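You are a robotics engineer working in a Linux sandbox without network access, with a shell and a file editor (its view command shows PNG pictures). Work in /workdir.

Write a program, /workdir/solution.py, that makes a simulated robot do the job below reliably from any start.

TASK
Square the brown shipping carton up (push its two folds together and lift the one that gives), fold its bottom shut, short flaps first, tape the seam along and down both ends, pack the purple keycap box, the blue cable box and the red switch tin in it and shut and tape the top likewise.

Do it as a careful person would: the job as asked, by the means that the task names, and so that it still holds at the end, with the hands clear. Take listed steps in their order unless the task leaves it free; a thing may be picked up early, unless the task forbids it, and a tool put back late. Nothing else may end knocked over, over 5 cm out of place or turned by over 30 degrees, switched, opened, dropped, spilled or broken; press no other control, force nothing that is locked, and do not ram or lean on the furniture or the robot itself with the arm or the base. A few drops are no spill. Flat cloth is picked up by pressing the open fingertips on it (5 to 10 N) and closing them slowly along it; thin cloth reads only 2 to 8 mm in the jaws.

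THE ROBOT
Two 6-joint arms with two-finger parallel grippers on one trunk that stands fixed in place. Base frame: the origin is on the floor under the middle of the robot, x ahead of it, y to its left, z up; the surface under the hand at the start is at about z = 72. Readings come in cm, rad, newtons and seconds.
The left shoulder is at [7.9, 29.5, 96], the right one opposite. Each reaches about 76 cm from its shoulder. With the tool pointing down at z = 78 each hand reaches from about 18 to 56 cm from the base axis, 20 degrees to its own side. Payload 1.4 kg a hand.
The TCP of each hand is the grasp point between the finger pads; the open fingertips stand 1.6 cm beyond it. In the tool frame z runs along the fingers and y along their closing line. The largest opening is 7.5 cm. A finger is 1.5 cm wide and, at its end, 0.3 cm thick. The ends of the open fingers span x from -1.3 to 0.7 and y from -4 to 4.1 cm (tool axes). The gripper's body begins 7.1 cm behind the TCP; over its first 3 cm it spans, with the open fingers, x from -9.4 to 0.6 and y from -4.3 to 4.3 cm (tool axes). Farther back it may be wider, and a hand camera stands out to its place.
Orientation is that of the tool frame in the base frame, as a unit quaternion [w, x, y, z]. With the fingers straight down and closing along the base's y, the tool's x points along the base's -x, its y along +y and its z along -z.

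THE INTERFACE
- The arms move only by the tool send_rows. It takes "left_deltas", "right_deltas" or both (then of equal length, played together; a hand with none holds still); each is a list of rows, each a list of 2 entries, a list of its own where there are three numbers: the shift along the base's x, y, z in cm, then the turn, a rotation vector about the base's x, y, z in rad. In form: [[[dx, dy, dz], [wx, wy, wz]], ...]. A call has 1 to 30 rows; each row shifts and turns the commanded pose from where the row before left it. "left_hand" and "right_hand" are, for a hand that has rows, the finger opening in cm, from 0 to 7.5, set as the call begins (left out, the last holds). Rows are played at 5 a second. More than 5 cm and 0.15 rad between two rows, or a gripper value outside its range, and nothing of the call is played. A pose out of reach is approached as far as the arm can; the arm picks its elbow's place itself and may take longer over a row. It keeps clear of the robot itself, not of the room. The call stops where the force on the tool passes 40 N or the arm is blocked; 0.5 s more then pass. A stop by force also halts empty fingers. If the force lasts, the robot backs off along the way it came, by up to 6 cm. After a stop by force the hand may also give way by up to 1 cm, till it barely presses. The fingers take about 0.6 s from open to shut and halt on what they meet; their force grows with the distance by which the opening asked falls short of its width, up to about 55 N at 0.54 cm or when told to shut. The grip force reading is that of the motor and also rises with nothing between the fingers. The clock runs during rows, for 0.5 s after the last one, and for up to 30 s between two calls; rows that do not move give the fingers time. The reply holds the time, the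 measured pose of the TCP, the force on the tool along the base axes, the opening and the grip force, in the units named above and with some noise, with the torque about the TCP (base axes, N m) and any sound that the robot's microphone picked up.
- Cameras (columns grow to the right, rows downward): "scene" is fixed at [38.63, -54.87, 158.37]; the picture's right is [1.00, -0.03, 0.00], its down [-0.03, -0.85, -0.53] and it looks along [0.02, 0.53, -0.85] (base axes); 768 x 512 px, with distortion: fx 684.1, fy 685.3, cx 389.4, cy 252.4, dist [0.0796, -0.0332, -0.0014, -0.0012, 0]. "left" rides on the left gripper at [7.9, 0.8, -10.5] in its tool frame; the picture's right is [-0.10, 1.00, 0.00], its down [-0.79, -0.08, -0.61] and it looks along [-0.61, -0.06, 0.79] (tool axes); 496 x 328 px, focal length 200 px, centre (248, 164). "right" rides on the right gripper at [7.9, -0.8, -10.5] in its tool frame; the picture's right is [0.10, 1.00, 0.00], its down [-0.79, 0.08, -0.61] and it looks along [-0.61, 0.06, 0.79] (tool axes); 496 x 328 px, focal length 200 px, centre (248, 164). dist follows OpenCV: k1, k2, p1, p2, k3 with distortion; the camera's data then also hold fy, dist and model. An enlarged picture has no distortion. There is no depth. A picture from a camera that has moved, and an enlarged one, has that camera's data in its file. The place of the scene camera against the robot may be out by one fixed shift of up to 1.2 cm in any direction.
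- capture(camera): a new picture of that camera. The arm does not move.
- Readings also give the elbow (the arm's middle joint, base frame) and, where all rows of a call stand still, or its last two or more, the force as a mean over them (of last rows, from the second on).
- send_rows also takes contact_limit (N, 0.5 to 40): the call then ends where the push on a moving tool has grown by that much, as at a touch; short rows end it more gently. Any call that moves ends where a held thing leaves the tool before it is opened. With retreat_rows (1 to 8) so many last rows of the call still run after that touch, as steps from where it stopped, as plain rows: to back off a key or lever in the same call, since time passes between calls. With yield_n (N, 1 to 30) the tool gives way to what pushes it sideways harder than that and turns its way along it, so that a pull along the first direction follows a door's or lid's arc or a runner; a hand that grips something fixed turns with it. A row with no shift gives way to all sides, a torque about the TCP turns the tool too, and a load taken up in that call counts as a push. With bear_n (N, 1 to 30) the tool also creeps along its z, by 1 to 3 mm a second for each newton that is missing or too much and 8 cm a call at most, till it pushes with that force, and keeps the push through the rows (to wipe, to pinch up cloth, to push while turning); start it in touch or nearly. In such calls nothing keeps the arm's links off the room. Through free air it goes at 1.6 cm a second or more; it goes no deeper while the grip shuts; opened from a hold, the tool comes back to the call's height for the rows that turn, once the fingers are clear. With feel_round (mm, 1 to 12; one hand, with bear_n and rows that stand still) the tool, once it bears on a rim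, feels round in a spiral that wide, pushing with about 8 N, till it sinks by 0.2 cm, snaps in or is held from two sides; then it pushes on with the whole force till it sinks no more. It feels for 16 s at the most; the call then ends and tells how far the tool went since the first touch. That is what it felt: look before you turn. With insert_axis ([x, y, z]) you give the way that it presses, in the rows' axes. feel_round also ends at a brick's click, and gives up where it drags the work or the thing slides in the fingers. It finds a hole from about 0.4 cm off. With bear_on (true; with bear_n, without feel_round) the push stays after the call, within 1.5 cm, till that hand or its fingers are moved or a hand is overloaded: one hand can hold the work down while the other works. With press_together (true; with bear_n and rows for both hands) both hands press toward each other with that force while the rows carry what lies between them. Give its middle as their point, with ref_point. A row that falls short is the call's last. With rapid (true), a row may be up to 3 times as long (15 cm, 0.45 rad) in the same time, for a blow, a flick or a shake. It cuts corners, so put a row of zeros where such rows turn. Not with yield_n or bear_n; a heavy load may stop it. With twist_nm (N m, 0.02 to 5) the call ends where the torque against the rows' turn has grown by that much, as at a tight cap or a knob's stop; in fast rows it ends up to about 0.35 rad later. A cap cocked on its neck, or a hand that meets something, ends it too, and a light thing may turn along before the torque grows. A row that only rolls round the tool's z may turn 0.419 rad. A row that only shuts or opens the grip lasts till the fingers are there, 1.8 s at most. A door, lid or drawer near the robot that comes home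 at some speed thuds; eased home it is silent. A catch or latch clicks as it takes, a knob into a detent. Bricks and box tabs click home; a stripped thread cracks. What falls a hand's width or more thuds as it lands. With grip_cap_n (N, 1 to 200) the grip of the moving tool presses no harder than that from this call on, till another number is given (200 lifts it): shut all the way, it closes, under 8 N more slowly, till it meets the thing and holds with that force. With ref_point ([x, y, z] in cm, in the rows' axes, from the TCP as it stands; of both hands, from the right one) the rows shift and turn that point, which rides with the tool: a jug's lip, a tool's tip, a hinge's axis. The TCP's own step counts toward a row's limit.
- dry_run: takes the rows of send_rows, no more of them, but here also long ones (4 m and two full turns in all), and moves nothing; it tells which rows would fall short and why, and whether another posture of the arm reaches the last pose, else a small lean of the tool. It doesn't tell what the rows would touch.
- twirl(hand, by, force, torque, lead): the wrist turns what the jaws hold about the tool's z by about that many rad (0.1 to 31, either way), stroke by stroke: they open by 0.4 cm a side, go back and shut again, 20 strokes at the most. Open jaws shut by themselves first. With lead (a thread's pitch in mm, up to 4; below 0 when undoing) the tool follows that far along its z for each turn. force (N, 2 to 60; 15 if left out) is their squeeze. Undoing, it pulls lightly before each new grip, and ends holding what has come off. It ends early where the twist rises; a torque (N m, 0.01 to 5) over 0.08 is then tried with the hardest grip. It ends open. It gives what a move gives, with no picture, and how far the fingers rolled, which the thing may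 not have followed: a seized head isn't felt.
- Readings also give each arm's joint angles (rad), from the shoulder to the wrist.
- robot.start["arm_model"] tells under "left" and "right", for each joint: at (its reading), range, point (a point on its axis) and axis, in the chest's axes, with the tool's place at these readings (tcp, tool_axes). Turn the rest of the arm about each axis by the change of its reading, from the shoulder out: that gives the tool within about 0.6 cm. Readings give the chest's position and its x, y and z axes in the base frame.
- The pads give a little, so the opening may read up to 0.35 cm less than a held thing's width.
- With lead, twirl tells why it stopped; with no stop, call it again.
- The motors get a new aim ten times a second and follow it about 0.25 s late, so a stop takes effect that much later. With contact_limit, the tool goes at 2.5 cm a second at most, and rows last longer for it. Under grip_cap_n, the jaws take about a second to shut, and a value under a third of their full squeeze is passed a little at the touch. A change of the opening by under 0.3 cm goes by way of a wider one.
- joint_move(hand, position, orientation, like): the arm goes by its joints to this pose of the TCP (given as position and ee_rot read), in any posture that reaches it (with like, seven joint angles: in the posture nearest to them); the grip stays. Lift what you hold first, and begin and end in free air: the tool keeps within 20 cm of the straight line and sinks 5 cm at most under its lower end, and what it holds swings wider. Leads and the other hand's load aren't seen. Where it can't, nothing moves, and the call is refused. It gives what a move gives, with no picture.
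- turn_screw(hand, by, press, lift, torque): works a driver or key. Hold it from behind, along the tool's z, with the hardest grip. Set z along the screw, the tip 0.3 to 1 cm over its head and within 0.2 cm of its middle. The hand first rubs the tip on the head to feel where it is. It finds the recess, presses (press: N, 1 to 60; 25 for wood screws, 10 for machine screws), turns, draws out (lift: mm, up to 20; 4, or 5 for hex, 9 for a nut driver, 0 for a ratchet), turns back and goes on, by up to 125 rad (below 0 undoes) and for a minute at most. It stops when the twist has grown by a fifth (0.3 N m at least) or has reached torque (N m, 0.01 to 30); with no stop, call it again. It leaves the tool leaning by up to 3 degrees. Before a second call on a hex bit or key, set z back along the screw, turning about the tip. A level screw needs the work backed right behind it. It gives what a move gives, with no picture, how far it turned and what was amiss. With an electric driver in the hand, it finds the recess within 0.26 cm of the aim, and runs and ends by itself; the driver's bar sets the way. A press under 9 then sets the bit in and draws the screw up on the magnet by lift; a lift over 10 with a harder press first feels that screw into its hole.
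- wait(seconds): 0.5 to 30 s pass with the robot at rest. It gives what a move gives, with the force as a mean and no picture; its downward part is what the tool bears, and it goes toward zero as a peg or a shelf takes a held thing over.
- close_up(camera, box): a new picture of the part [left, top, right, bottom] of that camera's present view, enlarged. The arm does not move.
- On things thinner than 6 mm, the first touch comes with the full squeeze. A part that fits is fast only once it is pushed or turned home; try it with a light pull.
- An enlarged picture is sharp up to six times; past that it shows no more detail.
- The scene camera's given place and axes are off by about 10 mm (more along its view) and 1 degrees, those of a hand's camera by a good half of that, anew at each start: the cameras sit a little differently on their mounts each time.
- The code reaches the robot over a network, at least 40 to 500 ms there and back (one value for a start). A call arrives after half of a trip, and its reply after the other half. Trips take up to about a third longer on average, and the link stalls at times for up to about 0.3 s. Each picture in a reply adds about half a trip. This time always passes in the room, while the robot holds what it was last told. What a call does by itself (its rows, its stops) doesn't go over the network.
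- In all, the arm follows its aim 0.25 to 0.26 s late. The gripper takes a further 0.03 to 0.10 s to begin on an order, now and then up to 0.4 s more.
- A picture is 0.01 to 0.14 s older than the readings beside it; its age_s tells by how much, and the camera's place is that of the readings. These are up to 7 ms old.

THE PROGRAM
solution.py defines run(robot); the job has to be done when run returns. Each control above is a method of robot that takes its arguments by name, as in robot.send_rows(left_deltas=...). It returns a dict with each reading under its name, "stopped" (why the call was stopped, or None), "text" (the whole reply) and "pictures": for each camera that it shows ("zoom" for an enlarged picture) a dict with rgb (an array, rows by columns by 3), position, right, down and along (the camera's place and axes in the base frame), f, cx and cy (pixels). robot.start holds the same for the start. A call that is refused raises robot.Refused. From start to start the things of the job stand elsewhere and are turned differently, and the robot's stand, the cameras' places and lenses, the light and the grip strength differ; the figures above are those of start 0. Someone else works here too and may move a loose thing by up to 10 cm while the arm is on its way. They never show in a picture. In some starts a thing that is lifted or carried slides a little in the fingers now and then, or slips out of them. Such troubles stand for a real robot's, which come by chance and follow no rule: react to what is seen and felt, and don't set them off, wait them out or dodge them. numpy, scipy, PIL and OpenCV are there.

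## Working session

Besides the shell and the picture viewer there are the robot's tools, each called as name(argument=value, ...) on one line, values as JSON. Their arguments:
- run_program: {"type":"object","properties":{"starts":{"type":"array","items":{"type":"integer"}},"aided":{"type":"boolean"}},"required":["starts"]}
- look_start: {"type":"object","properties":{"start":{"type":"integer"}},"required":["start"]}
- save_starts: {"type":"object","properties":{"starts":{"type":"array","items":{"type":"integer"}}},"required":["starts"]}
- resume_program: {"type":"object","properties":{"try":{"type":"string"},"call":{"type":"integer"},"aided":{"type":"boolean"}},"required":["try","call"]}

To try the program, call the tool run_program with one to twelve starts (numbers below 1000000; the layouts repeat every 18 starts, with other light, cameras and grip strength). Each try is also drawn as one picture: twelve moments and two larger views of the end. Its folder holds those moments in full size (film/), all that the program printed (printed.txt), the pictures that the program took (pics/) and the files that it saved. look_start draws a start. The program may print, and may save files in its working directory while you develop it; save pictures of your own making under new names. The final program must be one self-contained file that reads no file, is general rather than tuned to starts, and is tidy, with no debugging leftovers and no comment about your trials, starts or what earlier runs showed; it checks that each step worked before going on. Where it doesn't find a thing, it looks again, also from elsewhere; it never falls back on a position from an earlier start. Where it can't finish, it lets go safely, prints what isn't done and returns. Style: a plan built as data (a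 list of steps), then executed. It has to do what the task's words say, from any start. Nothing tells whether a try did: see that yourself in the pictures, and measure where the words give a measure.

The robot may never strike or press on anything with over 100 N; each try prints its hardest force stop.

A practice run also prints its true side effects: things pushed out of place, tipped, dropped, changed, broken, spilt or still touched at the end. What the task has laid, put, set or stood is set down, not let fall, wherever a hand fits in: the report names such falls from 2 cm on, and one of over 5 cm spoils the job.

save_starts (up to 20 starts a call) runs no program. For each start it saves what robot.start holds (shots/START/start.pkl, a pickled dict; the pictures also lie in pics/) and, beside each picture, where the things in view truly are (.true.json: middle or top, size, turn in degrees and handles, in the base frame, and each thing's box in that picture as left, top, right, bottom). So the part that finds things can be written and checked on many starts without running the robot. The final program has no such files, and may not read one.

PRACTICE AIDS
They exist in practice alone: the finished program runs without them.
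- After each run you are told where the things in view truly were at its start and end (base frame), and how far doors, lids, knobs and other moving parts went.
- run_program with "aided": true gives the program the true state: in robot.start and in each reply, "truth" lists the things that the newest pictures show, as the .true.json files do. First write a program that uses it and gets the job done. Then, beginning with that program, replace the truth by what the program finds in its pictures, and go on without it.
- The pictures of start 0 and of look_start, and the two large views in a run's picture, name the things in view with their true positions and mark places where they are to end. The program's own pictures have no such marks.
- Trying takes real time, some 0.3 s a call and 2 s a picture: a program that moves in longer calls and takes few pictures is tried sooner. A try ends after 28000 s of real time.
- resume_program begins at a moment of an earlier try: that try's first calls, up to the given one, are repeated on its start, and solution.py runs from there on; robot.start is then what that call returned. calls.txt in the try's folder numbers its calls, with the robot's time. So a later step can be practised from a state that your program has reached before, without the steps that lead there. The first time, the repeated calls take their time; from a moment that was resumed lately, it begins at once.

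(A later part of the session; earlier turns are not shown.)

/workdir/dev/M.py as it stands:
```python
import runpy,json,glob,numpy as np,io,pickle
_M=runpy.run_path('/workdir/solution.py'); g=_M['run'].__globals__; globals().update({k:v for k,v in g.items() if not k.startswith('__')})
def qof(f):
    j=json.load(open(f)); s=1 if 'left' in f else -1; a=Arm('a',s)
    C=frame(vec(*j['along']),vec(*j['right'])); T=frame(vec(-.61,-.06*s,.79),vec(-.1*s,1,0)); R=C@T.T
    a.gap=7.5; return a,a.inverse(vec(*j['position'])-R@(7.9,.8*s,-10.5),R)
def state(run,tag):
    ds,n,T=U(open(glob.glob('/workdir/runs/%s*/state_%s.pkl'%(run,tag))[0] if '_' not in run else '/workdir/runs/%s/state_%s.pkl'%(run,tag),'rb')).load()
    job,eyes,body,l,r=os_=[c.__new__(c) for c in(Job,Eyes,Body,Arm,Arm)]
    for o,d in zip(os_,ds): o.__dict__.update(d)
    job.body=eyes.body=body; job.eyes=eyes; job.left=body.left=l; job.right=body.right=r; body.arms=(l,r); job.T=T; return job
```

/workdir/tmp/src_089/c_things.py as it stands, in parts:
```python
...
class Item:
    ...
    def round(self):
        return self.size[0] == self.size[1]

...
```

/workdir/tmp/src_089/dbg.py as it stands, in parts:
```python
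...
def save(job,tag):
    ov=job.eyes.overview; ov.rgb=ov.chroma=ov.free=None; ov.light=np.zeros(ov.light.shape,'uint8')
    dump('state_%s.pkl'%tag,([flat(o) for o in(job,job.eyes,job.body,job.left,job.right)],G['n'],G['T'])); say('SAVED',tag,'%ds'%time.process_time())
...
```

View /workdir/tmp/s2.png

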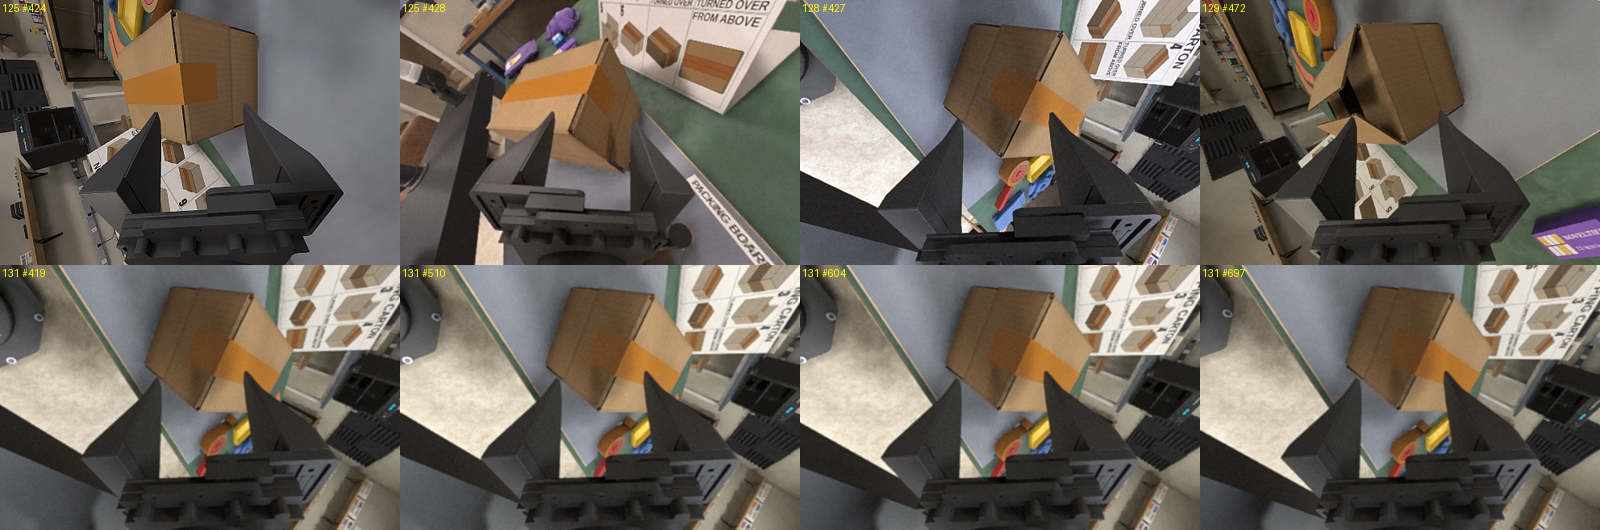

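```bash
cd /workdir && sed -n '/^class Picture/,/^class /p' src/d_vision.py | head -150; sed -n '/def look_from/,/^$/p' src/*.py; sed -n '/def peer/,/^$/p' src/*.py
```

```text
class Picture:
    """A picture with its camera, maps of how much each pixel is of a colour, and a mask of what the robot does not hide."""

    def __init__(self, camera, shot):
        self.camera, self.rgb, self.f = camera, shot['rgb'], shot['f']
        self.centre = vec(shot['cx'], shot['cy']) - .5
        self.pose = self.given = vec(*shot['position']), frame(shot['along'], vec(*shot['right']))
        r, g, b = cv2.split(cv2.GaussianBlur(self.rgb.astype('float32'), (0, 0), .8) + 4)
        self.chroma = np.dstack([np.log(r / b), np.log(g / np.sqrt(r * b))])
        self.light = np.log((r + g + b) / 3)
        self.free = np.ones_like(self.light)
        self.tones, self.q = {}, None

    def balance(self, grey):
        """Make the colour maps, given the chroma of the grey board."""
        warm, green = cv2.split(self.chroma - np.float32(grey))
        lit = ramp(self.light, 3.2, 3.6)
        self.tones = dict(
            card=ramp(warm, .12, .45) * ramp(np.abs(green - .1 * warm), .16, .08) * ramp(warm, 1.4, 1.1),
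            board=ramp(np.hypot(warm / 2, green), .16, .04) * ramp(self.light, 3.7, 4.1),
            purple=ramp(green, -.05, -.35) * ramp(np.abs(warm + .2), .5, .3) * lit,
            blue=ramp(warm, -.1, -.7) * ramp(green, -.25, -.15) * lit,
            red=ramp(green, -.06, -.25) * ramp(warm, .12, .36) * lit,
            orange=ramp(warm, .76, .9) * ramp(green - .22 * warm, .08, 0) * ramp(green, -.25, -.06) * lit,
            bare=ramp(np.abs(warm - .3 * green), .2, .1) * ramp(green, -.1, -.05) * lit)

    def project(self, points, pose=None):
        eye, R = pose or self.pose
        d = (points - eye) @ R
        return self.centre + self.f * d[..., :2] / np.maximum(d[..., 2:], .01)

    def rays(self, pixels, pose):
        return np.c_[(pixels - self.centre) / self.f, np.ones(len(pixels))] @ pose[1].T

    @staticmethod
    def sample(image, pixels):
        grid = np.clip(pixels, -9, 9999).astype('float32').reshape(len(pixels), -1, 2)
        return cv2.remap(image, grid[..., 0], grid[..., 1], cv2.INTER_LINEAR).reshape(pixels.shape[:-1])

    def hide(self, balls, margin):
        depth = (balls[:, :3] - self.pose[0]) @ self.pose[1][:, 2]
        balls, depth = balls[depth > balls[:, 3] + 1], depth[depth > balls[:, 3] + 1]
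        if len(balls):
            ring = np.c_[cos(np.arange(8) * 45), sin(np.arange(8) * 45)]
            pixels = self.project(balls[:, :3])[:, None] + ring * (self.f * (balls[:, 3] + margin) / depth)[:, None, None]
            cv2.fillConvexPoly(self.free, cv2.convexHull(np.clip(pixels, -9999, 9999).reshape(-1, 2).astype('int32')), 0)


def cast(boxes, eye, rays):
    """Depth, face normal and box of each ray's first hit; the depth is a million where it hits nothing."""
    centres, axes, halves = boxes
    start = np.einsum('bi,bij->bj', eye - centres, axes)[:, None]
    way = rays @ axes + 1e-9
    a, b = (-halves[:, None] - start) / way, (halves[:, None] - start) / way
    near = np.minimum(a, b)
    depth = near.max(2)
    depth = np.where((depth < np.maximum(a, b).min(2)) & (depth > 0), depth, 1e6)
    box, ray = depth.argmin(0), np.arange(len(rays))
    face = near[box, ray].argmax(1)
    return depth[box, ray], -axes[box, :, face] * np.sign(way[box, ray, face])[:, None], box


INNER, OUTER, RIM = range(3)                        # an edge within a thing, against the background, of the board


def outline(picture, pose, boxes, pitch):
    """Visible points on the boxes' outlines: their box, place in it, normal in the picture and kind."""
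    centres, axes, halves = boxes
    eyes = np.einsum('bi,bij->bj', pose[0] - centres, axes)
    box, along, places = [], [], []
    for k, (eye, half) in enumerate(zip(eyes, halves)):
        for a, i, j in (0, 1, 2), (1, 2, 0), (2, 0, 1):
            count = int(2 * half[a] / pitch)
            for si, sj in (1, 1), (1, -1), (-1, 1), (-1, -1):
                if (si * eye[i] > half[i]) != (sj * eye[j] > half[j]):
                    points = np.zeros((count, 3))
                    points[:, a], points[:, i], points[:, j] = (2 * np.arange(count) + 1) / max(count, 1) - 1, si, sj
                    box, along, places = box + [k] * count, along + [a] * count, places + [points * half]
    box, places = np.array(box), np.vstack(places)
    points = centres[box] + np.einsum('nij,nj->ni', axes[box], places)
    pixels, depth = picture.project(points, pose), (points - pose[0]) @ pose[1][:, 2]
    tangent = (picture.project(points + axes[box, :, along] * .1, pose) - pixels) * 10
    length, scale = np.linalg.norm(tangent, axis=1) + 1e-9, picture.f / np.maximum(depth, 1)
    normal = tangent[:, ::-1] * (1, -1) / length[:, None]
    inward = picture.project(points + (centres[box] - points) * .01, pose) - pixels
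    normal *= -np.sign((inward * normal).sum(1, keepdims=True))
    (within, face, _), (own, _, hit), (beside, _, _), (beyond, next_face, _) = (
        cast(boxes, pose[0], picture.rays(pixels + normal * scale[:, None] * d, pose)) for d in (-.5, -.02, .08, .5))
    outer = (beyond > 1e5) & (beside > 1e5)
    inner = (beyond < 1e5) & (within < 1e5) & (((face * next_face).sum(1) < .9) | (beyond > depth + 2.5))
    seen = (depth > 4) & ((own > depth - .3) | (hit == box)) & (outer | inner) & (length > scale / 4)
    seen &= picture.sample(picture.free, pixels) > .5
    return box[seen], places[seen], normal[seen], outer[seen].astype(int)


def edge_profiles(picture, tone, pixels, normals, kinds, span):
    """For each point, how much the places along its normal look like the expected edge."""
    line = pixels[:, None] + np.arange(-span - 2, span + 3)[:, None] * normals[:, None]
    aside = (normals[:, ::-1] * (1.5, -1.5))[:, None]

    def along(image):
        return sum(picture.sample(image, line + k * aside) for k in (-1, 0, 1)) / 3

    def fall(v):
        return (v[:, 1:-3] - v[:, 3:-1]) * .6 + (v[:, :-4] - v[:, 4:]) * .5
    colour, free = along(picture.tones[tone]), along(picture.free) > .99
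    inside, outside = colour[:, :-4], colour[:, 4:]
    contrast = np.abs(fall(along(picture.light)))
    contrast /= contrast + .12
    looks = [.7 * ramp(contrast, .15, 1) * inside * outside,
             np.maximum(fall(colour), 0) + .15 * contrast * inside * (1 - .7 * outside),
             np.maximum(fall(along(picture.tones['board'])), 0)]
    return np.choose(kinds[:, None], looks) ** 2 * free[:, :-4] * free[:, 4:]


def search(slopes, profiles, offset, rng, tries=500):
    """A random search for the step that puts most points on edges."""
    span, rows = profiles.shape[1] // 2, np.arange(len(profiles))[:, None]
    strength, ways = np.linalg.svd(slopes, full_matrices=False)[1:]
    ways = np.eye(len(offset)) if len(offset) < 30 else ways[:max(1, (strength > .1 * len(rows) ** .5).sum())]
    slopes, offset, size = slopes @ ways.T, ways @ offset, (tries, len(ways))
    steps = rng.normal(size=size) * rng.uniform(0, 1.3, (tries, 1)) - offset * rng.integers(0, 2, (tries, 1))
    for share in 4, 4, 6, 6, 9, 9, 14, 14, 20, 20:
        blur = max(span / share, 1)
        soft = cv2.GaussianBlur(cv2.dilate(profiles, np.ones((1, int(blur) | 1))), (0, 1), blur * .8)
        table = np.log(.15 + np.pad(soft, ((0, 0), (1, 1))) * min(1 + blur / 4, 2))
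        places = np.clip(np.rint(slopes @ steps.T).astype(int) + span + 1, 0, 2 * span + 2)
        best = steps[np.argsort(2 * ((steps + offset) ** 2).sum(1) - table[rows, places].sum(0))[:40]]
        a, b, c = best[rng.integers(0, 40, (3, tries))]
        jumps = rng.normal(size=size) * (rng.random(size) < 1.5 / len(ways)) * 2.5 / share
        steps = np.vstack([best, a + (b - c) * rng.uniform(0, .8, (tries, 1)) + jumps])
    return steps[0] @ ways


def polish(slopes, profiles, offset, step):
    """Pull the points onto the nearest edges. Gives the step, each point's support and the information matrix."""
    places = np.arange(profiles.shape[1]) - profiles.shape[1] // 2
    for width in 3, 2.5, 2, 1.5, 1.5, 1.2, 1.2:
        now = slopes @ step
        near = profiles * np.exp(-.5 * ((places - now[:, None]) / width) ** 2)
        mass = near.sum(1)
        support = mass / (mass + .3)
        weighted = slopes.T * support / 4
        information = weighted @ slopes + np.eye(len(step))
        pull = (near @ places / (mass + 1e-9) - now) * (1 + 1.2 / width ** 2)
        step = step + np.linalg.solve(information, weighted @ pull - step - offset)
    return step, support, information


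@dataclass
    def look_from(self, arm, point, offset):
        """A hand's picture of a point from so far off it, with the wrist rolled as suits the arm."""
        boxes = self.obstacles()
        turns = [frame(-offset, Z) @ rz(roll) @ frame(Eyes.SIGHT, X).T for roll in range(-180, 180, 15)]
        poses = [(point + offset - R @ Eyes.LENS, R) for R in turns]
        self.go(arm, max(poses, key=lambda pose: self.ease(arm, [pose], boxes, 7.5)), 7.5)
        return self.eyes.hand(arm)

    def peer(self, arm, point):
        """A hand's picture of a point from high up, on the arm's own side of it."""
        out = point - arm.base
        R = rz(bearing(out)) @ ry(-np.clip((norm(out[:2]) - 45) * 1.2, -10, 30)) @ DOWN
        self.go(arm, (point - R @ (Eyes.SIGHT * 34 + Eyes.LENS), R), 7.5)
        return self.eyes.hand(arm)
```

```bash
cd /workdir && sed -n '/def fit_carton/,/def see_gun/p' src/f_see.py | head -110; sed -n '/^class Eyes/,$p' src/d_vision.py | head -90
```

```text
    def fit_carton(self, carton, place, pictures, flaps, corner):
        """Fit a carton near a place to pictures, with so much doubt about the angles of flaps and corner."""
        def shaped(x):
            return replace(carton, x=x[0], y=x[1], turn=x[2], corner=x[3], flaps=x[4:8], lean=x[8:])
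        flaps = np.broadcast_to(flaps, 4) * (carton.stance != 'lying') + .5
        fit = self.eyes.locate(lambda x: shaped(x).boxes(), np.r_[place, carton.corner, carton.flaps, 0, 0, 0],
                               np.r_[1.2, 1.2, 5, corner, flaps, .15, .3, .3], pictures)
        DEBUG_CARTON(shaped(fit.x), fit, pictures)
        return shaped(fit.x), fit

    def see_carton(self, flaps=0., corner=1.5):
        """Locate the carton, farther round and with the hands away if need be. Gives how far it had moved."""
        carton = self.carton
        for attempt, enough in enumerate((.7, .67, .6)):
            if attempt == 2:
                self.stand_back()
            pictures = self.pictures(carton.centre, 90 if attempt else 62)
            place = self.silhouette_search(carton, pictures[0]) if attempt else carton.place
            seen, fit = self.fit_carton(carton, place, pictures, np.add(flaps, 8 if attempt else 2), corner)
            if fit.share > enough and fit.count > 30:
                self.carton = seen
                return seen.off(carton.place)
        raise Trouble('the carton is not as it should be')

    def reach(self, goals, gap):
        """Bring the hands to poses, one after the other."""
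        body = self.body
        for arm in sorted(goals, key=lambda arm: -body.apart(arm, arm.joints(goals[arm]))):
            if body.apart(arm, arm.joints(goals[arm])) < 0:
                self.go(body.other(arm), body.other(arm).away)
            self.go(arm, goals[arm], gap[arm] if isinstance(gap, dict) else gap)

    def approach(self, look, hovers, gap):
        """Bring the hands to hovers() and look again, until the thing has stayed where it was."""
        self.reach(hovers(), gap)
        for _ in range(4):
            moved = look()
            self.reach(hovers(), gap)
            if moved < 1.5:
                return
        raise Trouble('the thing does not stay where it is')

class Eyes:
    """The three cameras."""
    SIGHT = vec(-.38, 0, .925)                      # a hand camera's free line of sight, in the tool frame
    LENS = vec(7.9, 0, -10.5)

    def __init__(self, body):
        self.body = body
        self.overview = Picture('scene', body.robot.start['pictures']['scene'])
        self.scene_error = np.zeros(6)
        self.grey = dict.fromkeys(('scene', 'left', 'right'), (-.03, -.02))

    def true_pose(self, picture):
        if picture.camera == 'scene':
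            eye, R = self.overview.given
            moved = nudged((eye, R), self.scene_error)
            return picture.given[0] + moved[0] - eye, moved[1] @ R.T @ picture.given[1]
        arm = getattr(self.body, picture.camera)
        (read_p, read_R), (p, R) = arm.chain(picture.q)[2], arm.place(picture.q)
        turn = R @ read_R.T
        return nudged((p + turn @ (picture.given[0] - read_p), turn @ picture.given[1]), arm.mount)

    def develop(self, camera, shot):
        picture = Picture(camera, shot)
        if camera != 'scene':
            picture.q = getattr(self.body, camera).read
        picture.pose = self.true_pose(picture)
        picture.balance(self.grey[camera])
        picture.hide(np.mgrid[-8:17:4, -42:43:4, 86:91:4, 0:1].reshape(4, -1).T, 1)
        for arm in self.body.arms:
            for i, part in enumerate(arm.parts(arm.read)):
                if arm.name != camera or i != 6:
                    picture.hide(part, .45 if arm.name == camera else 1)
        return picture

    def hand(self, arm):
        return self.develop(arm.name, self.body.call('capture', camera=arm.name)['pictures'][arm.name])

    def scene(self, at=None, width=60):
        """The scene camera's whole view, or so many cm of it round a point."""
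        size = vec(*self.overview.light.shape[::-1])
        middle = half = size / 2
        if at is not None:
            half = half * min(1, self.overview.f * width / norm(at - self.overview.given[0]) / size[0])
            middle = np.clip(self.overview.project(at), half, size - half)
        box = np.rint(np.r_[middle - half, middle + half]).astype(int).tolist()
        return self.develop('scene', self.body.call('close_up', camera='scene', box=box)['pictures']['zoom'])

    def learn_grey(self, pictures, middle):
        """Take each camera's colour cast from the board round a point."""
        points = middle + np.mgrid[-16:17, -30:31, 0:1].reshape(3, -1).T
        for camera in {picture.camera for picture in pictures}:
            own, values = [picture for picture in pictures if picture.camera == camera], []
            for picture in own:
                pixels = picture.project(points)
                warm, green, light, free = (picture.sample(image, pixels) for image in (
                    *cv2.split(picture.chroma), picture.light, picture.free))
                values.append(np.c_[warm, green][(free > .99) & (abs(warm + .05) < .3) & (abs(green + .02) < .1) & (light > 4.2)])
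            if sum(map(len, values)) > 50:
                self.grey[camera] = np.median(np.vstack(values), axis=0)
            for picture in own:
                picture.balance(self.grey[camera])

    def locate(self, shape, guess, spread, pictures, **options):
        """Fit the boxes shape(x) to pictures, allowing for what is left of each camera's error."""
        n = len(guess)
        slack = [(.1, .1, .05) if picture.camera == 'scene' else (.2, .2, .3) for picture in pictures]

        def model(x):
            errors = x[n:].reshape(-1, 3)
            return shape(x[:n]), np.zeros((0, 3)), [nudged(picture.pose, vec(a, b, 0, 0, 0, c))
                                                    for picture, (a, b, c) in zip(pictures, errors)]
        fit = fit_edges(model, np.r_[guess, np.zeros(3 * len(pictures))], np.diag(np.r_[spread, np.ravel(slack)]),
                        pictures, **options)
        return replace(fit, x=fit.x[:n], spread=np.linalg.norm(fit.spread[:n], axis=1))
```

```bash
cd /workdir && cat > /tmp/w.py <<'E'
import cv2,numpy as np,glob
from PIL import Image
fs=['runs/092_start131/pics/419_left.png','runs/092_start128/pics/427_left.png']+sorted(glob.glob('runs/092_start131/pics/7[89]?_left.png'))[-1:]
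out=[]
for f in fs:
    rgb=np.array(Image.open(f).convert('RGB'))
    r,g,b=cv2.split(cv2.GaussianBlur(rgb.astype('float32'),(0,0),.8)+4)
    w=np.log(r/b)
    print(f); print(w[90:160:8,200:360:8].round(1))
    out.append(cv2.resize(rgb[10:200,160:380],None,fx=2.3,fy=2.3))
Image.fromarray(np.hstack(out)).save('tmp/s3.png')
E
python3 -c "
import numpy as np; np.set_printoptions(linewidth=200); exec(open('/tmp/w.py').read())" | head -22; ls runs/092_start125/pics | grep -E '^(6[5-9]|7)..?_(left|right).png' | tr '\n' ' '
```

```text
runs/092_start131/pics/419_left.png
[[ 0.6  0.6  0.6  0.6  0.7  0.8  1.1  1.   1.   1.   0.9  0.7  0.5  0.5  0.5  0.5  0.5  0.5  0.5  0.3]
 [ 0.6  0.6  0.6  0.6  0.6  1.   1.   1.   1.   1.   1.   1.3  0.7  0.5  0.5  0.5  0.5  0.5  0.5  0.5]
 [ 0.6  0.6  0.6  0.6  0.7  1.   1.   1.   1.   0.9  1.1  1.3  1.3  1.1  0.5  0.5  0.5  0.5  0.5  0.5]
 [ 0.6  0.6  0.6  0.6  1.   1.   1.   1.   1.   1.   1.3  1.3  1.3  1.3  1.3  0.6  0.5  0.5  0.5  0.5]
 [ 0.6  0.6  0.6  0.6  0.6  0.9  1.   1.   1.   1.   1.2  1.2  1.3  1.3  1.2  1.2  1.   0.5  0.5  0.4]
 [ 0.6  0.6  0.6  0.6  0.6  0.6  0.7  1.   1.   1.1  1.2  1.2  1.2  1.1  1.2  1.2  1.2  1.2  0.5 -0. ]
 [ 0.6  0.6  0.6  0.6  0.6  0.7  0.7  0.6  0.6  0.9  1.1  1.2  1.2  0.5  0.8  1.2  1.2  1.2  0.9 -0. ]
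 [-0.   0.6  0.6  0.6  0.6  0.7  0.7  0.5  0.5  0.5  0.5  0.5  0.8  0.4  0.1  0.9  1.2  1.2  0.  -0. ]
 [-0.  -0.   0.5  0.6  0.6  0.7  0.6  0.5  0.5  0.5  0.5  0.5  0.5  0.4  0.2  0.1  0.9  0.6  0.   0.1]]
runs/092_start128/pics/427_left.png
[[0.5 0.5 0.5 0.5 0.5 0.5 0.8 1.  0.9 0.7 0.5 0.5 0.4 0.4 0.4 0.4 0.4 0.4 0.4 0.4]
 [0.5 0.5 0.5 0.5 0.5 0.5 1.  1.  1.  1.  1.  0.9 0.5 0.4 0.4 0.4 0.4 0.4 0.4 0.4]
 [0.5 0.5 0.5 0.5 0.5 0.7 1.  1.  1.  1.  1.  1.  1.2 0.7 0.4 0.4 0.4 0.4 0.4 0.4]
 [0.5 0.5 0.5 0.5 0.5 1.  1.  1.  1.  1.  1.  0.9 1.1 1.2 1.1 0.4 0.4 0.4 0.4 0.4]
 [0.5 0.5 0.5 0.5 0.6 1.  0.9 1.  0.9 0.9 1.  1.  1.1 1.1 1.1 1.1 0.6 0.4 0.4 0.4]
 [0.5 0.5 0.5 0.5 0.5 0.7 1.  1.  1.  0.9 0.8 1.  1.  1.1 1.1 1.1 1.1 0.9 0.4 0.4]
 [0.5 0.5 0.5 0.6 0.5 0.6 0.5 0.9 1.  0.9 0.9 0.9 1.  1.1 0.9 1.  1.1 1.1 1.  0.4]
 [0.4 0.5 0.5 0.5 0.5 0.5 0.6 0.5 0.6 0.6 0.7 0.8 0.9 1.  0.1 0.7 1.  1.  1.  0.3]
 [0.  0.5 0.5 0.5 0.5 0.6 0.6 0.5 0.4 0.4 0.5 0.5 0.7 1.  0.2 0.1 0.7 1.  0.9 0.1]]
653_left.png 654_right.png 658_right.png 668_left.png 677_right.png 731_left.png 738_left.png 744_right.png 755_left.png 764_right.png 
```

View /workdir/tmp/s3.png

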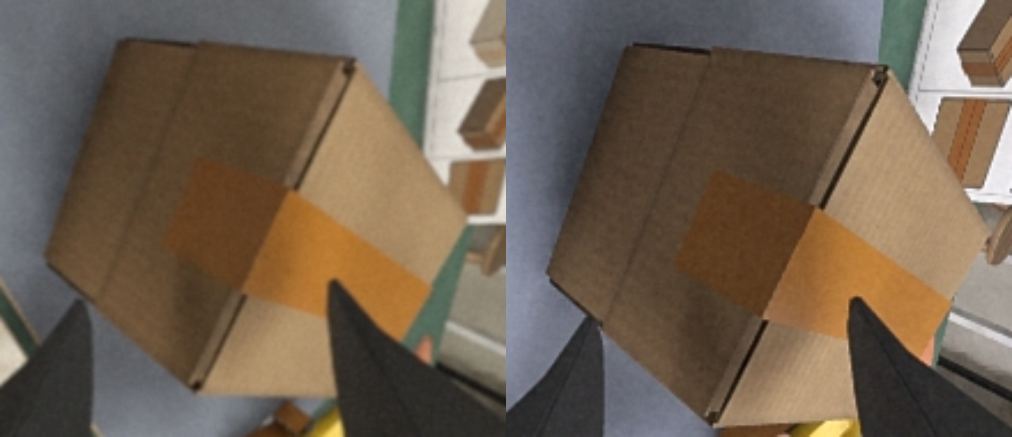

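```bash
cd /workdir && head -20 /tmp/q.py; sed -n '/def fold_side/,/^$/p' src/j_flaps.py | head -5; awk '/def fold_side/,0' src/j_flaps.py; head -3 runs/092_start127/calls.txt | cut -c1-200; ls runs/092_start127/pics | grep png | awk -F_ '$1>540 && $1<700' | tr '\n' ' '
```

```text
import sys,glob,json,os,re,io,contextlib; sys.path.insert(0,'dev')
from M import *
import M
from PIL import Image
Job.off_seam.__globals__['keep']=lambda *a:None
for d in sorted(glob.glob('runs/089*')+glob.glob('runs/077*')):
    L=open(d+'/log.txt').read().split('\n'); cases=[]; see=None
    for i,l in enumerate(L):
        m=re.match(r'#\d+ see \[(.*?)\] (-?\d+)',l)
        if m: see=[float(v) for v in m.group(1).split()]+[float(m.group(2))]
        m=re.match(r'#\d+ 0.5 [\d.]+ 15 \[(.*?)\]',l)
        if m: cases.append((see,[float(v) for v in m.group(1).split()]))
    fs=[]
    for f in sorted(glob.glob(d+'/pics/*_left.json')):
        j=json.load(open(f)); n=int(os.path.basename(f)[:3])
        if np.dot(j['along'],(.644,-.74,-.19))>.98 and os.path.exists(d+'/pics/%03d_right.png'%(n+1)): fs.append(f)
    if len(fs)!=len(cases): print(d,len(fs),len(cases)); continue
    for (see,at),f in zip(cases,fs):
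        job=state(d[5:],11 if see[2]>80 else 21); job.carton=replace(job.carton,x=see[0],y=see[1],turn=see[3]+.5,corner=90).bent(ENDS+SIDES,90)
        j=json.load(open(f)); j['rgb']=np.array(Image.open(f[:-4]+'png').convert('RGB'))
    def fold_side(self, i):
        """Pinch a long flap and fold it over the short ones, which the other hand holds down if need be."""
        body, left, right = self.body, self.left, self.right

    def fold_side(self, i):
        """Pinch a long flap and fold it over the short ones, which the other hand holds down if need be."""
        body, left, right = self.body, self.left, self.right

        def presser(up, force=0):
            return tip(self.carton.at(-.5, 0, up), self.carton.axes @ ry(-30) @ DOWN, -Z * force)
        self.approach(lambda: self.see_carton(np.eye(4)[i] * 5), lambda: {left: self.side_pinch(i, None, -4)}, 3.5)
        body.move({left: self.side_pinch(i, None, -2)})
        body.settle(left)
        body.move({left: self.side_pinch(i, None)}, step=1.5)
        body.shut(left)
        say('pinch', left.gap, truth())
        self.check_grip(left, CARD, 'long flap', .2)
        first = self.carton.flaps[SIDES].max() < 20
        if first:
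            self.go(right, presser(12), 7.5)
            body.move({right: presser(4)})
            body.settle(right)
            body.move({right: presser(-.8, 2)}, step=1)
            say('held', truth())
        body.move({left: [self.side_pinch(i, angle, press=2.5) for angle in (15, 30, 45)]}, turn=4.5)
        say(45, truth())
        if first:
            body.move({right: [right.by(self.carton.axes @ shift) for shift in ((-2, 0, 12), (0, -18, 12))]})
        body.move({left: [self.side_pinch(i, angle, press=2.5) for angle in (60, 80)]}, turn=4.5)
        self.carton = self.carton.bent(ENDS, 86).bent(i, 43)
        self.go(right, right.away)
        body.call('wait', seconds=20)
        say(78, truth())
        body.move({left: [self.side_pinch(i, angle, press=2) for angle in (65, 50)]})
        say(50, truth())
        body.grip(left, 3)
        body.move({left: [self.side_pinch(i, 46, depth) for depth in (3, -4)]})
        self.see_carton(np.eye(4)[i] * 6)
        if self.carton.flaps[i] < 30:
            raise Trouble('a long flap did not fold')

1 6.2 s send_rows
2 11.0 s send_rows
3 11.1 s close_up
542_zoom.png 543_left.png 544_right.png 551_zoom.png 552_left.png 553_right.png 556_zoom.png 557_right.png 564_zoom.png 565_right.png 567_zoom.png 568_right.png 579_zoom.png 580_left.png 581_right.png 592_zoom.png 593_left.png 594_right.png 596_zoom.png 597_left.png 598_right.png 617_zoom.png 618_left.png 620_zoom.png 621_left.png 634_zoom.png 635_left.png 641_zoom.png 643_left.png 647_zoom.png 648_left.png 659_zoom.png 660_left.png 665_zoom.png 667_left.png 671_zoom.png 672_left.png 683_zoom.png 684_left.png 689_zoom.png 691_left.png 695_zoom.png 696_left.png 
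```

```bash
cd /workdir && cat dev/sh.py; ls runs/092_start129/pics | grep png | awk -F_ '$1>310 && $1<480' | tr '\n' ' '
```

```text
import sys,glob
from PIL import Image, ImageDraw
cols,W=int(sys.argv[1]),int(sys.argv[2]); H=W*2//3
fs=[f for a in sys.argv[3:] for f in sorted(glob.glob('/workdir/runs/'+a))]
S=Image.new('RGB',(W*cols,H*((len(fs)+cols-1)//cols)))
for i,f in enumerate(fs):
    im=Image.open(f).convert('RGB').resize((W,H)); ImageDraw.Draw(im).text((4,4),f.split('start')[-1],fill=(255,255,0))
    S.paste(im,((i%cols)*W,(i//cols)*H))
S.save('/workdir/tmp/s.png'); print(len(fs))
316_zoom.png 317_left.png 318_zoom.png 319_right.png 320_zoom.png 321_left.png 324_zoom.png 325_left.png 326_right.png 331_zoom.png 332_left.png 333_right.png 337_zoom.png 338_right.png 347_zoom.png 348_left.png 358_right.png 385_zoom.png 388_left.png 390_zoom.png 392_right.png 393_zoom.png 394_zoom.png 396_zoom.png 397_right.png 405_zoom.png 406_left.png 416_right.png 470_zoom.png 472_left.png 476_zoom.png 478_left.png 
```

```bash
cd /workdir && md5sum solution.py && cp tmp/s.png tmp/ok092.png; python3 dev/sh.py 4 400 '092_start127/pics/64[17]_zoom.png' '092_start127/pics/659_zoom.png' '092_start127/pics/660_left.png' '092_start127/pics/667_left.png' '092_start127/pics/683_zoom.png' '092_start127/pics/691_left.png' '092_start127/pics/7[0-3]?_zoom.png'
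```

```text
7bb1f08faa87ceaae4a644743eeb8505  solution.py
14
```

View /workdir/tmp/s.png

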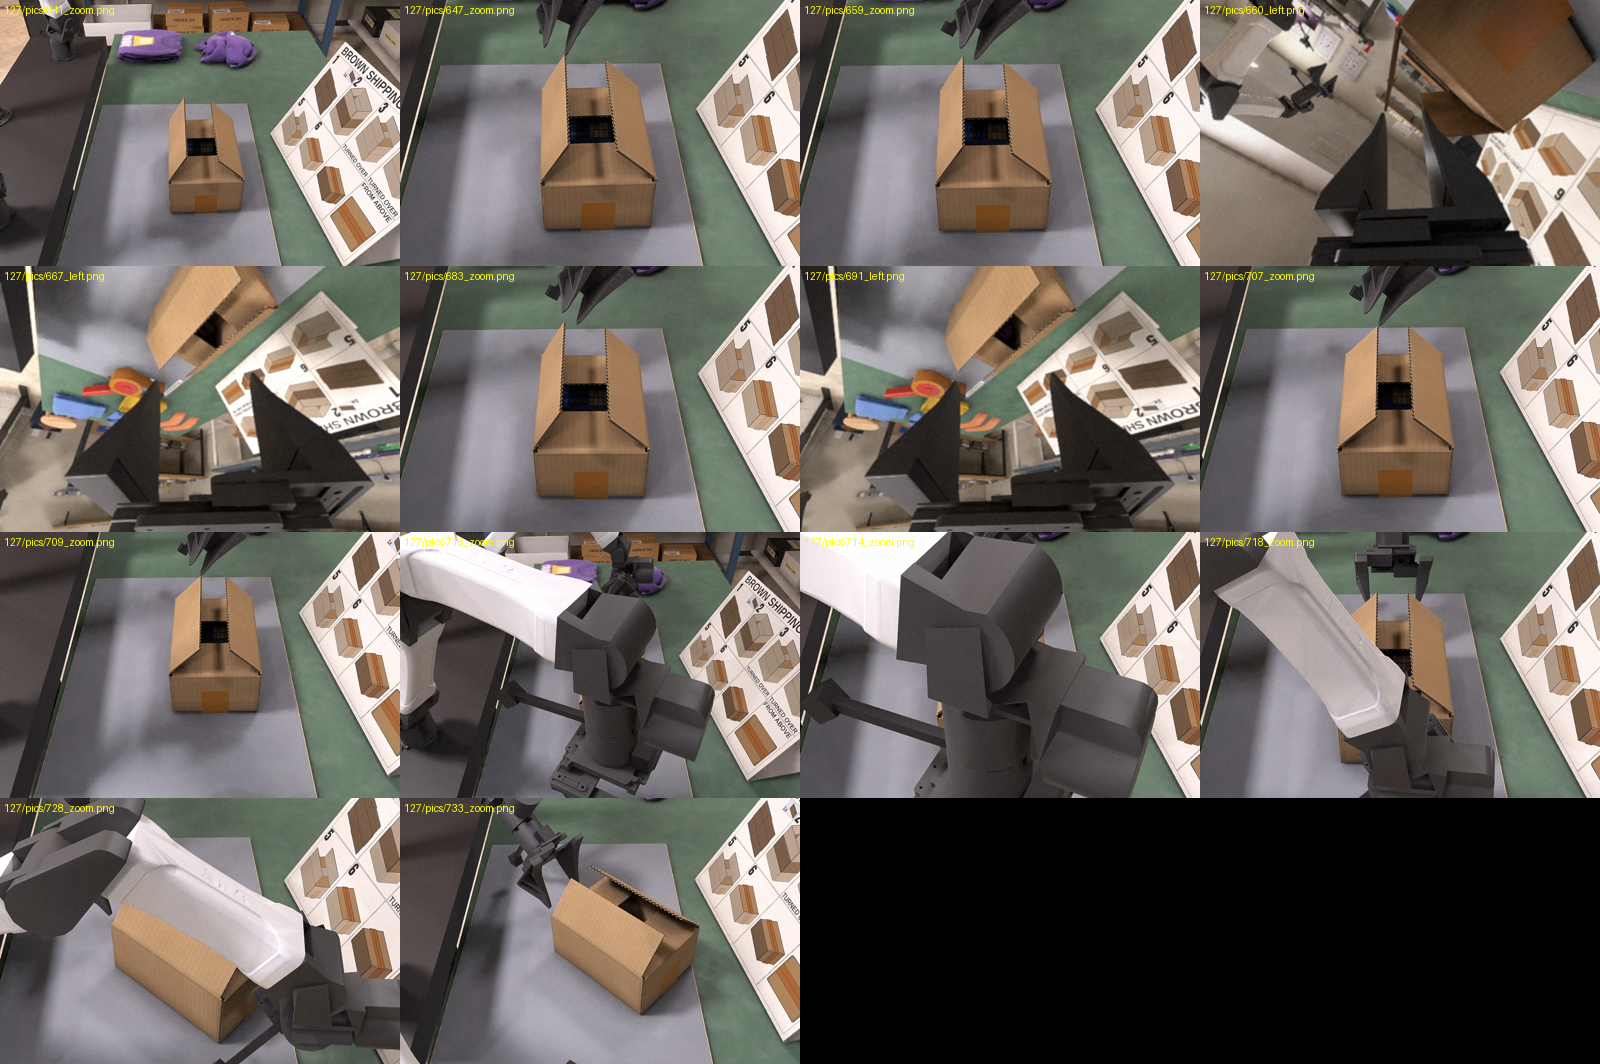

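```bash
cd /workdir && sed -n '/def side_pinch/,/^$/p' src/j_flaps.py; for d in runs/089_* runs/077_*; do awk '/STEP .*fold the near long flap of the top/{f=1} f&&/^#[0-9]+ (pinch|45|78|50) /{sub(/T\??.* t /,"");printf "%s | ",$0} f&&/STEP .*tape/{exit}' $d/log.txt | sed 's/#[0-9]* //g; s/pinch [0-9.]* //' | cut -c1-150; echo; done; grep -l "long flap did not fold" runs/0[6-9]*/printed.txt
```

```text
    def side_pinch(self, i, angle, depth=3.2, press=0):
        """The left hand on the left end of a long flap."""
        along = self.carton.axes[:, 1]
        return self.on_flap(i, angle, 5, along * (10.2 - depth), frame(-Z * cos(79) - along * sin(79), -Z), press)

86 -1 86 45 | 45 86 42 86 45 | 78 88 77 88 45 | 50 87 50 86 45 | 

86 -2 86 46 | 45 86 40 86 45 | 78 88 75 88 45 | 50 86 47 86 45 | 

86 -3 86 44 | 45 86 41 86 44 | 78 88 76 88 44 | 50 86 48 86 44 | 

86 -2 86 45 | 45 86 42 86 45 | 78 88 77 88 45 | 50 87 50 86 45 | 

86 -1 86 45 | 45 86 43 86 45 | 78 88 77 88 45 | 50 87 50 86 45 | 

86 -1 86 44 | 45 86 43 86 44 | 78 89 78 88 44 | 50 87 50 86 44 | 

86 -3 86 45 | 45 86 41 86 45 | 78 88 76 88 45 | 50 87 48 86 45 | 

86 0 86 45 | 45 86 42 86 45 | 78 88 77 88 45 | 50 87 50 86 45 | 

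86 -1 86 44 | 45 86 41 86 44 | 78 88 77 88 44 | 50 87 50 86 44 | 

86 0 86 44 | 45 86 44 86 44 | 78 88 77 88 44 | 50 87 52 87 44 | 

86 -2 86 46 | 45 86 41 86 45 | 78 88 77 88 45 | 50 87 49 86 45 | 

86 0 86 45 | 45 86 43 86 45 | 78 89 78 88 45 | 50 87 51 86 45 | 

86 0 86 44 | 45 86 44 86 44 | 78 88 77 89 44 | 50 86 50 87 44 | 

86 0 86 44 | 45 86 43 86 44 | 78 89 79 89 44 | 50 87 51 87 44 | 

86 -3 86 46 | 45 86 40 86 45 | 78 88 74 88 45 | 50 86 47 86 45 | 

86 -1 86 45 | 45 86 43 86 44 | 78 89 78 88 44 | 50 87 50 86 44 | 

86 -1 86 45 | 45 86 42 86 45 | 78 88 77 88 45 | 50 87 50 87 45 | 

86 -2 86 45 | 45 86 40 86 45 | 78 88 76 88 45 | 50 87 48 86 45 | 

86 -2 86 45 | 45 86 40 86 45 | 78 88 75 88 45 | 50 86 48 86 45 | 

86 -2 86 46 | 45 86 41 86 45 | 78 88 76 88 45 | 50 86 48 86 45 | 

86 -2 86 44 | 45 86 42 86 44 | 78 88 77 88 44 | 50 86 48 86 44 | 

86 -1 86 45 | 45 86 41 86 45 | 78 88 77 88 45 | 50 87 49 86 45 | 

86 0 86 43 | 45 86 42 86 43 | 78 88 77 88 43 | 50 87 50 86 43 | 

86 -1 86 45 | 45 86 42 86 44 | 78 88 77 88 44 | 50 87 50 87 44 | 

runs/092_start127/printed.txt
```

```bash
cd /workdir && sed -n '620,636p;648,660p;696,708p' runs/092_start127/calls.txt | awk '{printf "%s %s %s; ",$1,$2,$4}'; echo; ls runs/092_start127/film
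```

```text
620 1190.1 send_rows; 621 1193.1 send_rows; 622 1195.7 send_rows; 623 1216.3 wait; 624 1218.2 send_rows; 625 1220.0 send_rows; 626 1221.6 send_rows; 627 1221.6 close_up; 628 1221.8 capture; 629 1222.9 send_rows; 630 1224.6 send_rows; 631 1227.6 send_rows; 632 1233.4 send_rows; 633 1233.5 close_up; 634 1239.4 send_rows; 635 1239.4 capture; 636 1245.3 send_rows; 648 1288.4 send_rows; 649 1290.0 send_rows; 650 1290.1 close_up; 651 1290.2 capture; 652 1290.5 close_up; 653 1290.6 capture; 654 1294.2 send_rows; 655 1294.3 capture; 656 1294.4 close_up; 657 1294.9 close_up; 658 1295.0 capture; 659 1298.9 send_rows; 660 1301.9 send_rows; 696 1355.6 send_rows; 697 1357.2 send_rows; 698 1358.8 send_rows; 699 1360.2 send_rows; 700 1361.6 send_rows; 701 1362.7 send_rows; 702 1363.7 send_rows; 703 1364.7 send_rows; 704 1365.9 send_rows; 705 1367.4 send_rows; 706 1369.0 send_rows; 707 1370.0 send_rows; 708 1371.3 send_rows; 
00_0s.png
01_49s.png
02_104s.png
03_155s.png
04_219s.png
05_354s.png
06_492s.png
07_770s.png
08_904s.png
09_1060s.png
10_1313s.png
11_1520s.png
```

```bash
cd /workdir && awk '{d=$2-p;p=$2; a[NR]=sprintf("%.1f%s",d,substr($4,1,1))} $4=="wait"{w[++n]=NR} END{for(k=n-4;k<=n;k++){printf "%d: ",w[k]; for(i=w[k]-12;i<=w[k]+5;i++)printf "%s ",a[i]; print ""}}' runs/092_start127/calls.txt; python3 - <<'E'
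from PIL import Image,ImageDraw
import glob
fs=['617','620','634','659','683','707']
S=Image.new('RGB',(6*260,400))
for i,n in enumerate(fs):
    im=Image.open('runs/092_start127/pics/%s_zoom.png'%n).convert('RGB').crop((245,60,505,460)); ImageDraw.Draw(im).text((3,3),n,fill='yellow'); S.paste(im,(i*260,0))
S.save('tmp/s.png')
E
sed -n '/def on_flap/,/^$/p' src/j_flaps.py; sed -n '/    def move/,/^$/p' src/b_arms.py
```

```text
560: 1.0s 1.0s 1.6s 2.1s 4.3s 1.3s 1.0s 1.8s 3.1s 3.2s 2.6s 4.6s 20.6w 2.0s 1.7s 1.6s 0.1c 0.1c 
576: 0.1c 0.1c 3.8s 0.1c 0.1c 1.1s 1.0s 1.0s 1.5s 2.2s 3.2s 2.6s 20.5w 2.0s 1.8s 1.6s 0.0c 0.2c 
600: 5.9s 0.0c 5.9s 5.7s 0.1c 0.1c 1.1s 1.0s 1.6s 2.3s 3.0s 2.6s 20.6w 1.9s 1.8s 1.6s 0.0c 0.1c 
623: 5.8s 0.1c 5.9s 6.1s 0.1c 0.1c 1.1s 1.0s 1.8s 2.1s 3.0s 2.6s 20.6w 1.9s 1.8s 1.6s 0.0c 0.2c 
646: 5.9s 0.0c 5.9s 6.4s 0.0c 0.2c 1.1s 1.2s 1.5s 2.4s 3.0s 2.6s 20.5w 2.0s 2.2s 1.6s 0.1c 0.1c 
    def on_flap(self, i, angle, reach, shift, R, press=0):
        """Fingertips on a flap at an angle (None: as it stands), so far from its hinge and shifted along that.

    def move(self, goals, grips=None, step=3., turn=6.5, hold=1, **options):
        """Go straight through goals (one or a list for each arm), by at most so much a row."""
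        goals = {arm: goal if isinstance(goal, list) else [goal] for arm, goal in goals.items()}
        for arm in grips or {}:
            goals.setdefault(arm, [(*arm.want, arm.push)])
        paths = {arm: [] for arm in goals}
        for i in range(max(map(len, goals.values()))):
            legs = {}
            for arm, way in goals.items():
                p, R, *push = way[min(i, len(way) - 1)]
                legs[arm] = arm.want, (p, R), arm.push, np.r_[(*push, np.zeros(6))][:6]
            n = max(max(norm(b[0] - a[0]) / step, np.degrees(norm(rotvec(b[1] @ a[1].T))) / turn, norm(g - f) / 2.5)
                    for a, b, f, g in legs.values())
            shares = np.linspace(0, 1, int(n - 1e-6) + 2)[1:]
            for arm, (a, b, f, g) in legs.items():
                paths[arm] += [arm.aim(between(a, b, t), f + (g - f) * t) for t in shares]
        self.play({arm: path + path[-1:] * hold for arm, path in paths.items()}, grips, **options)
```

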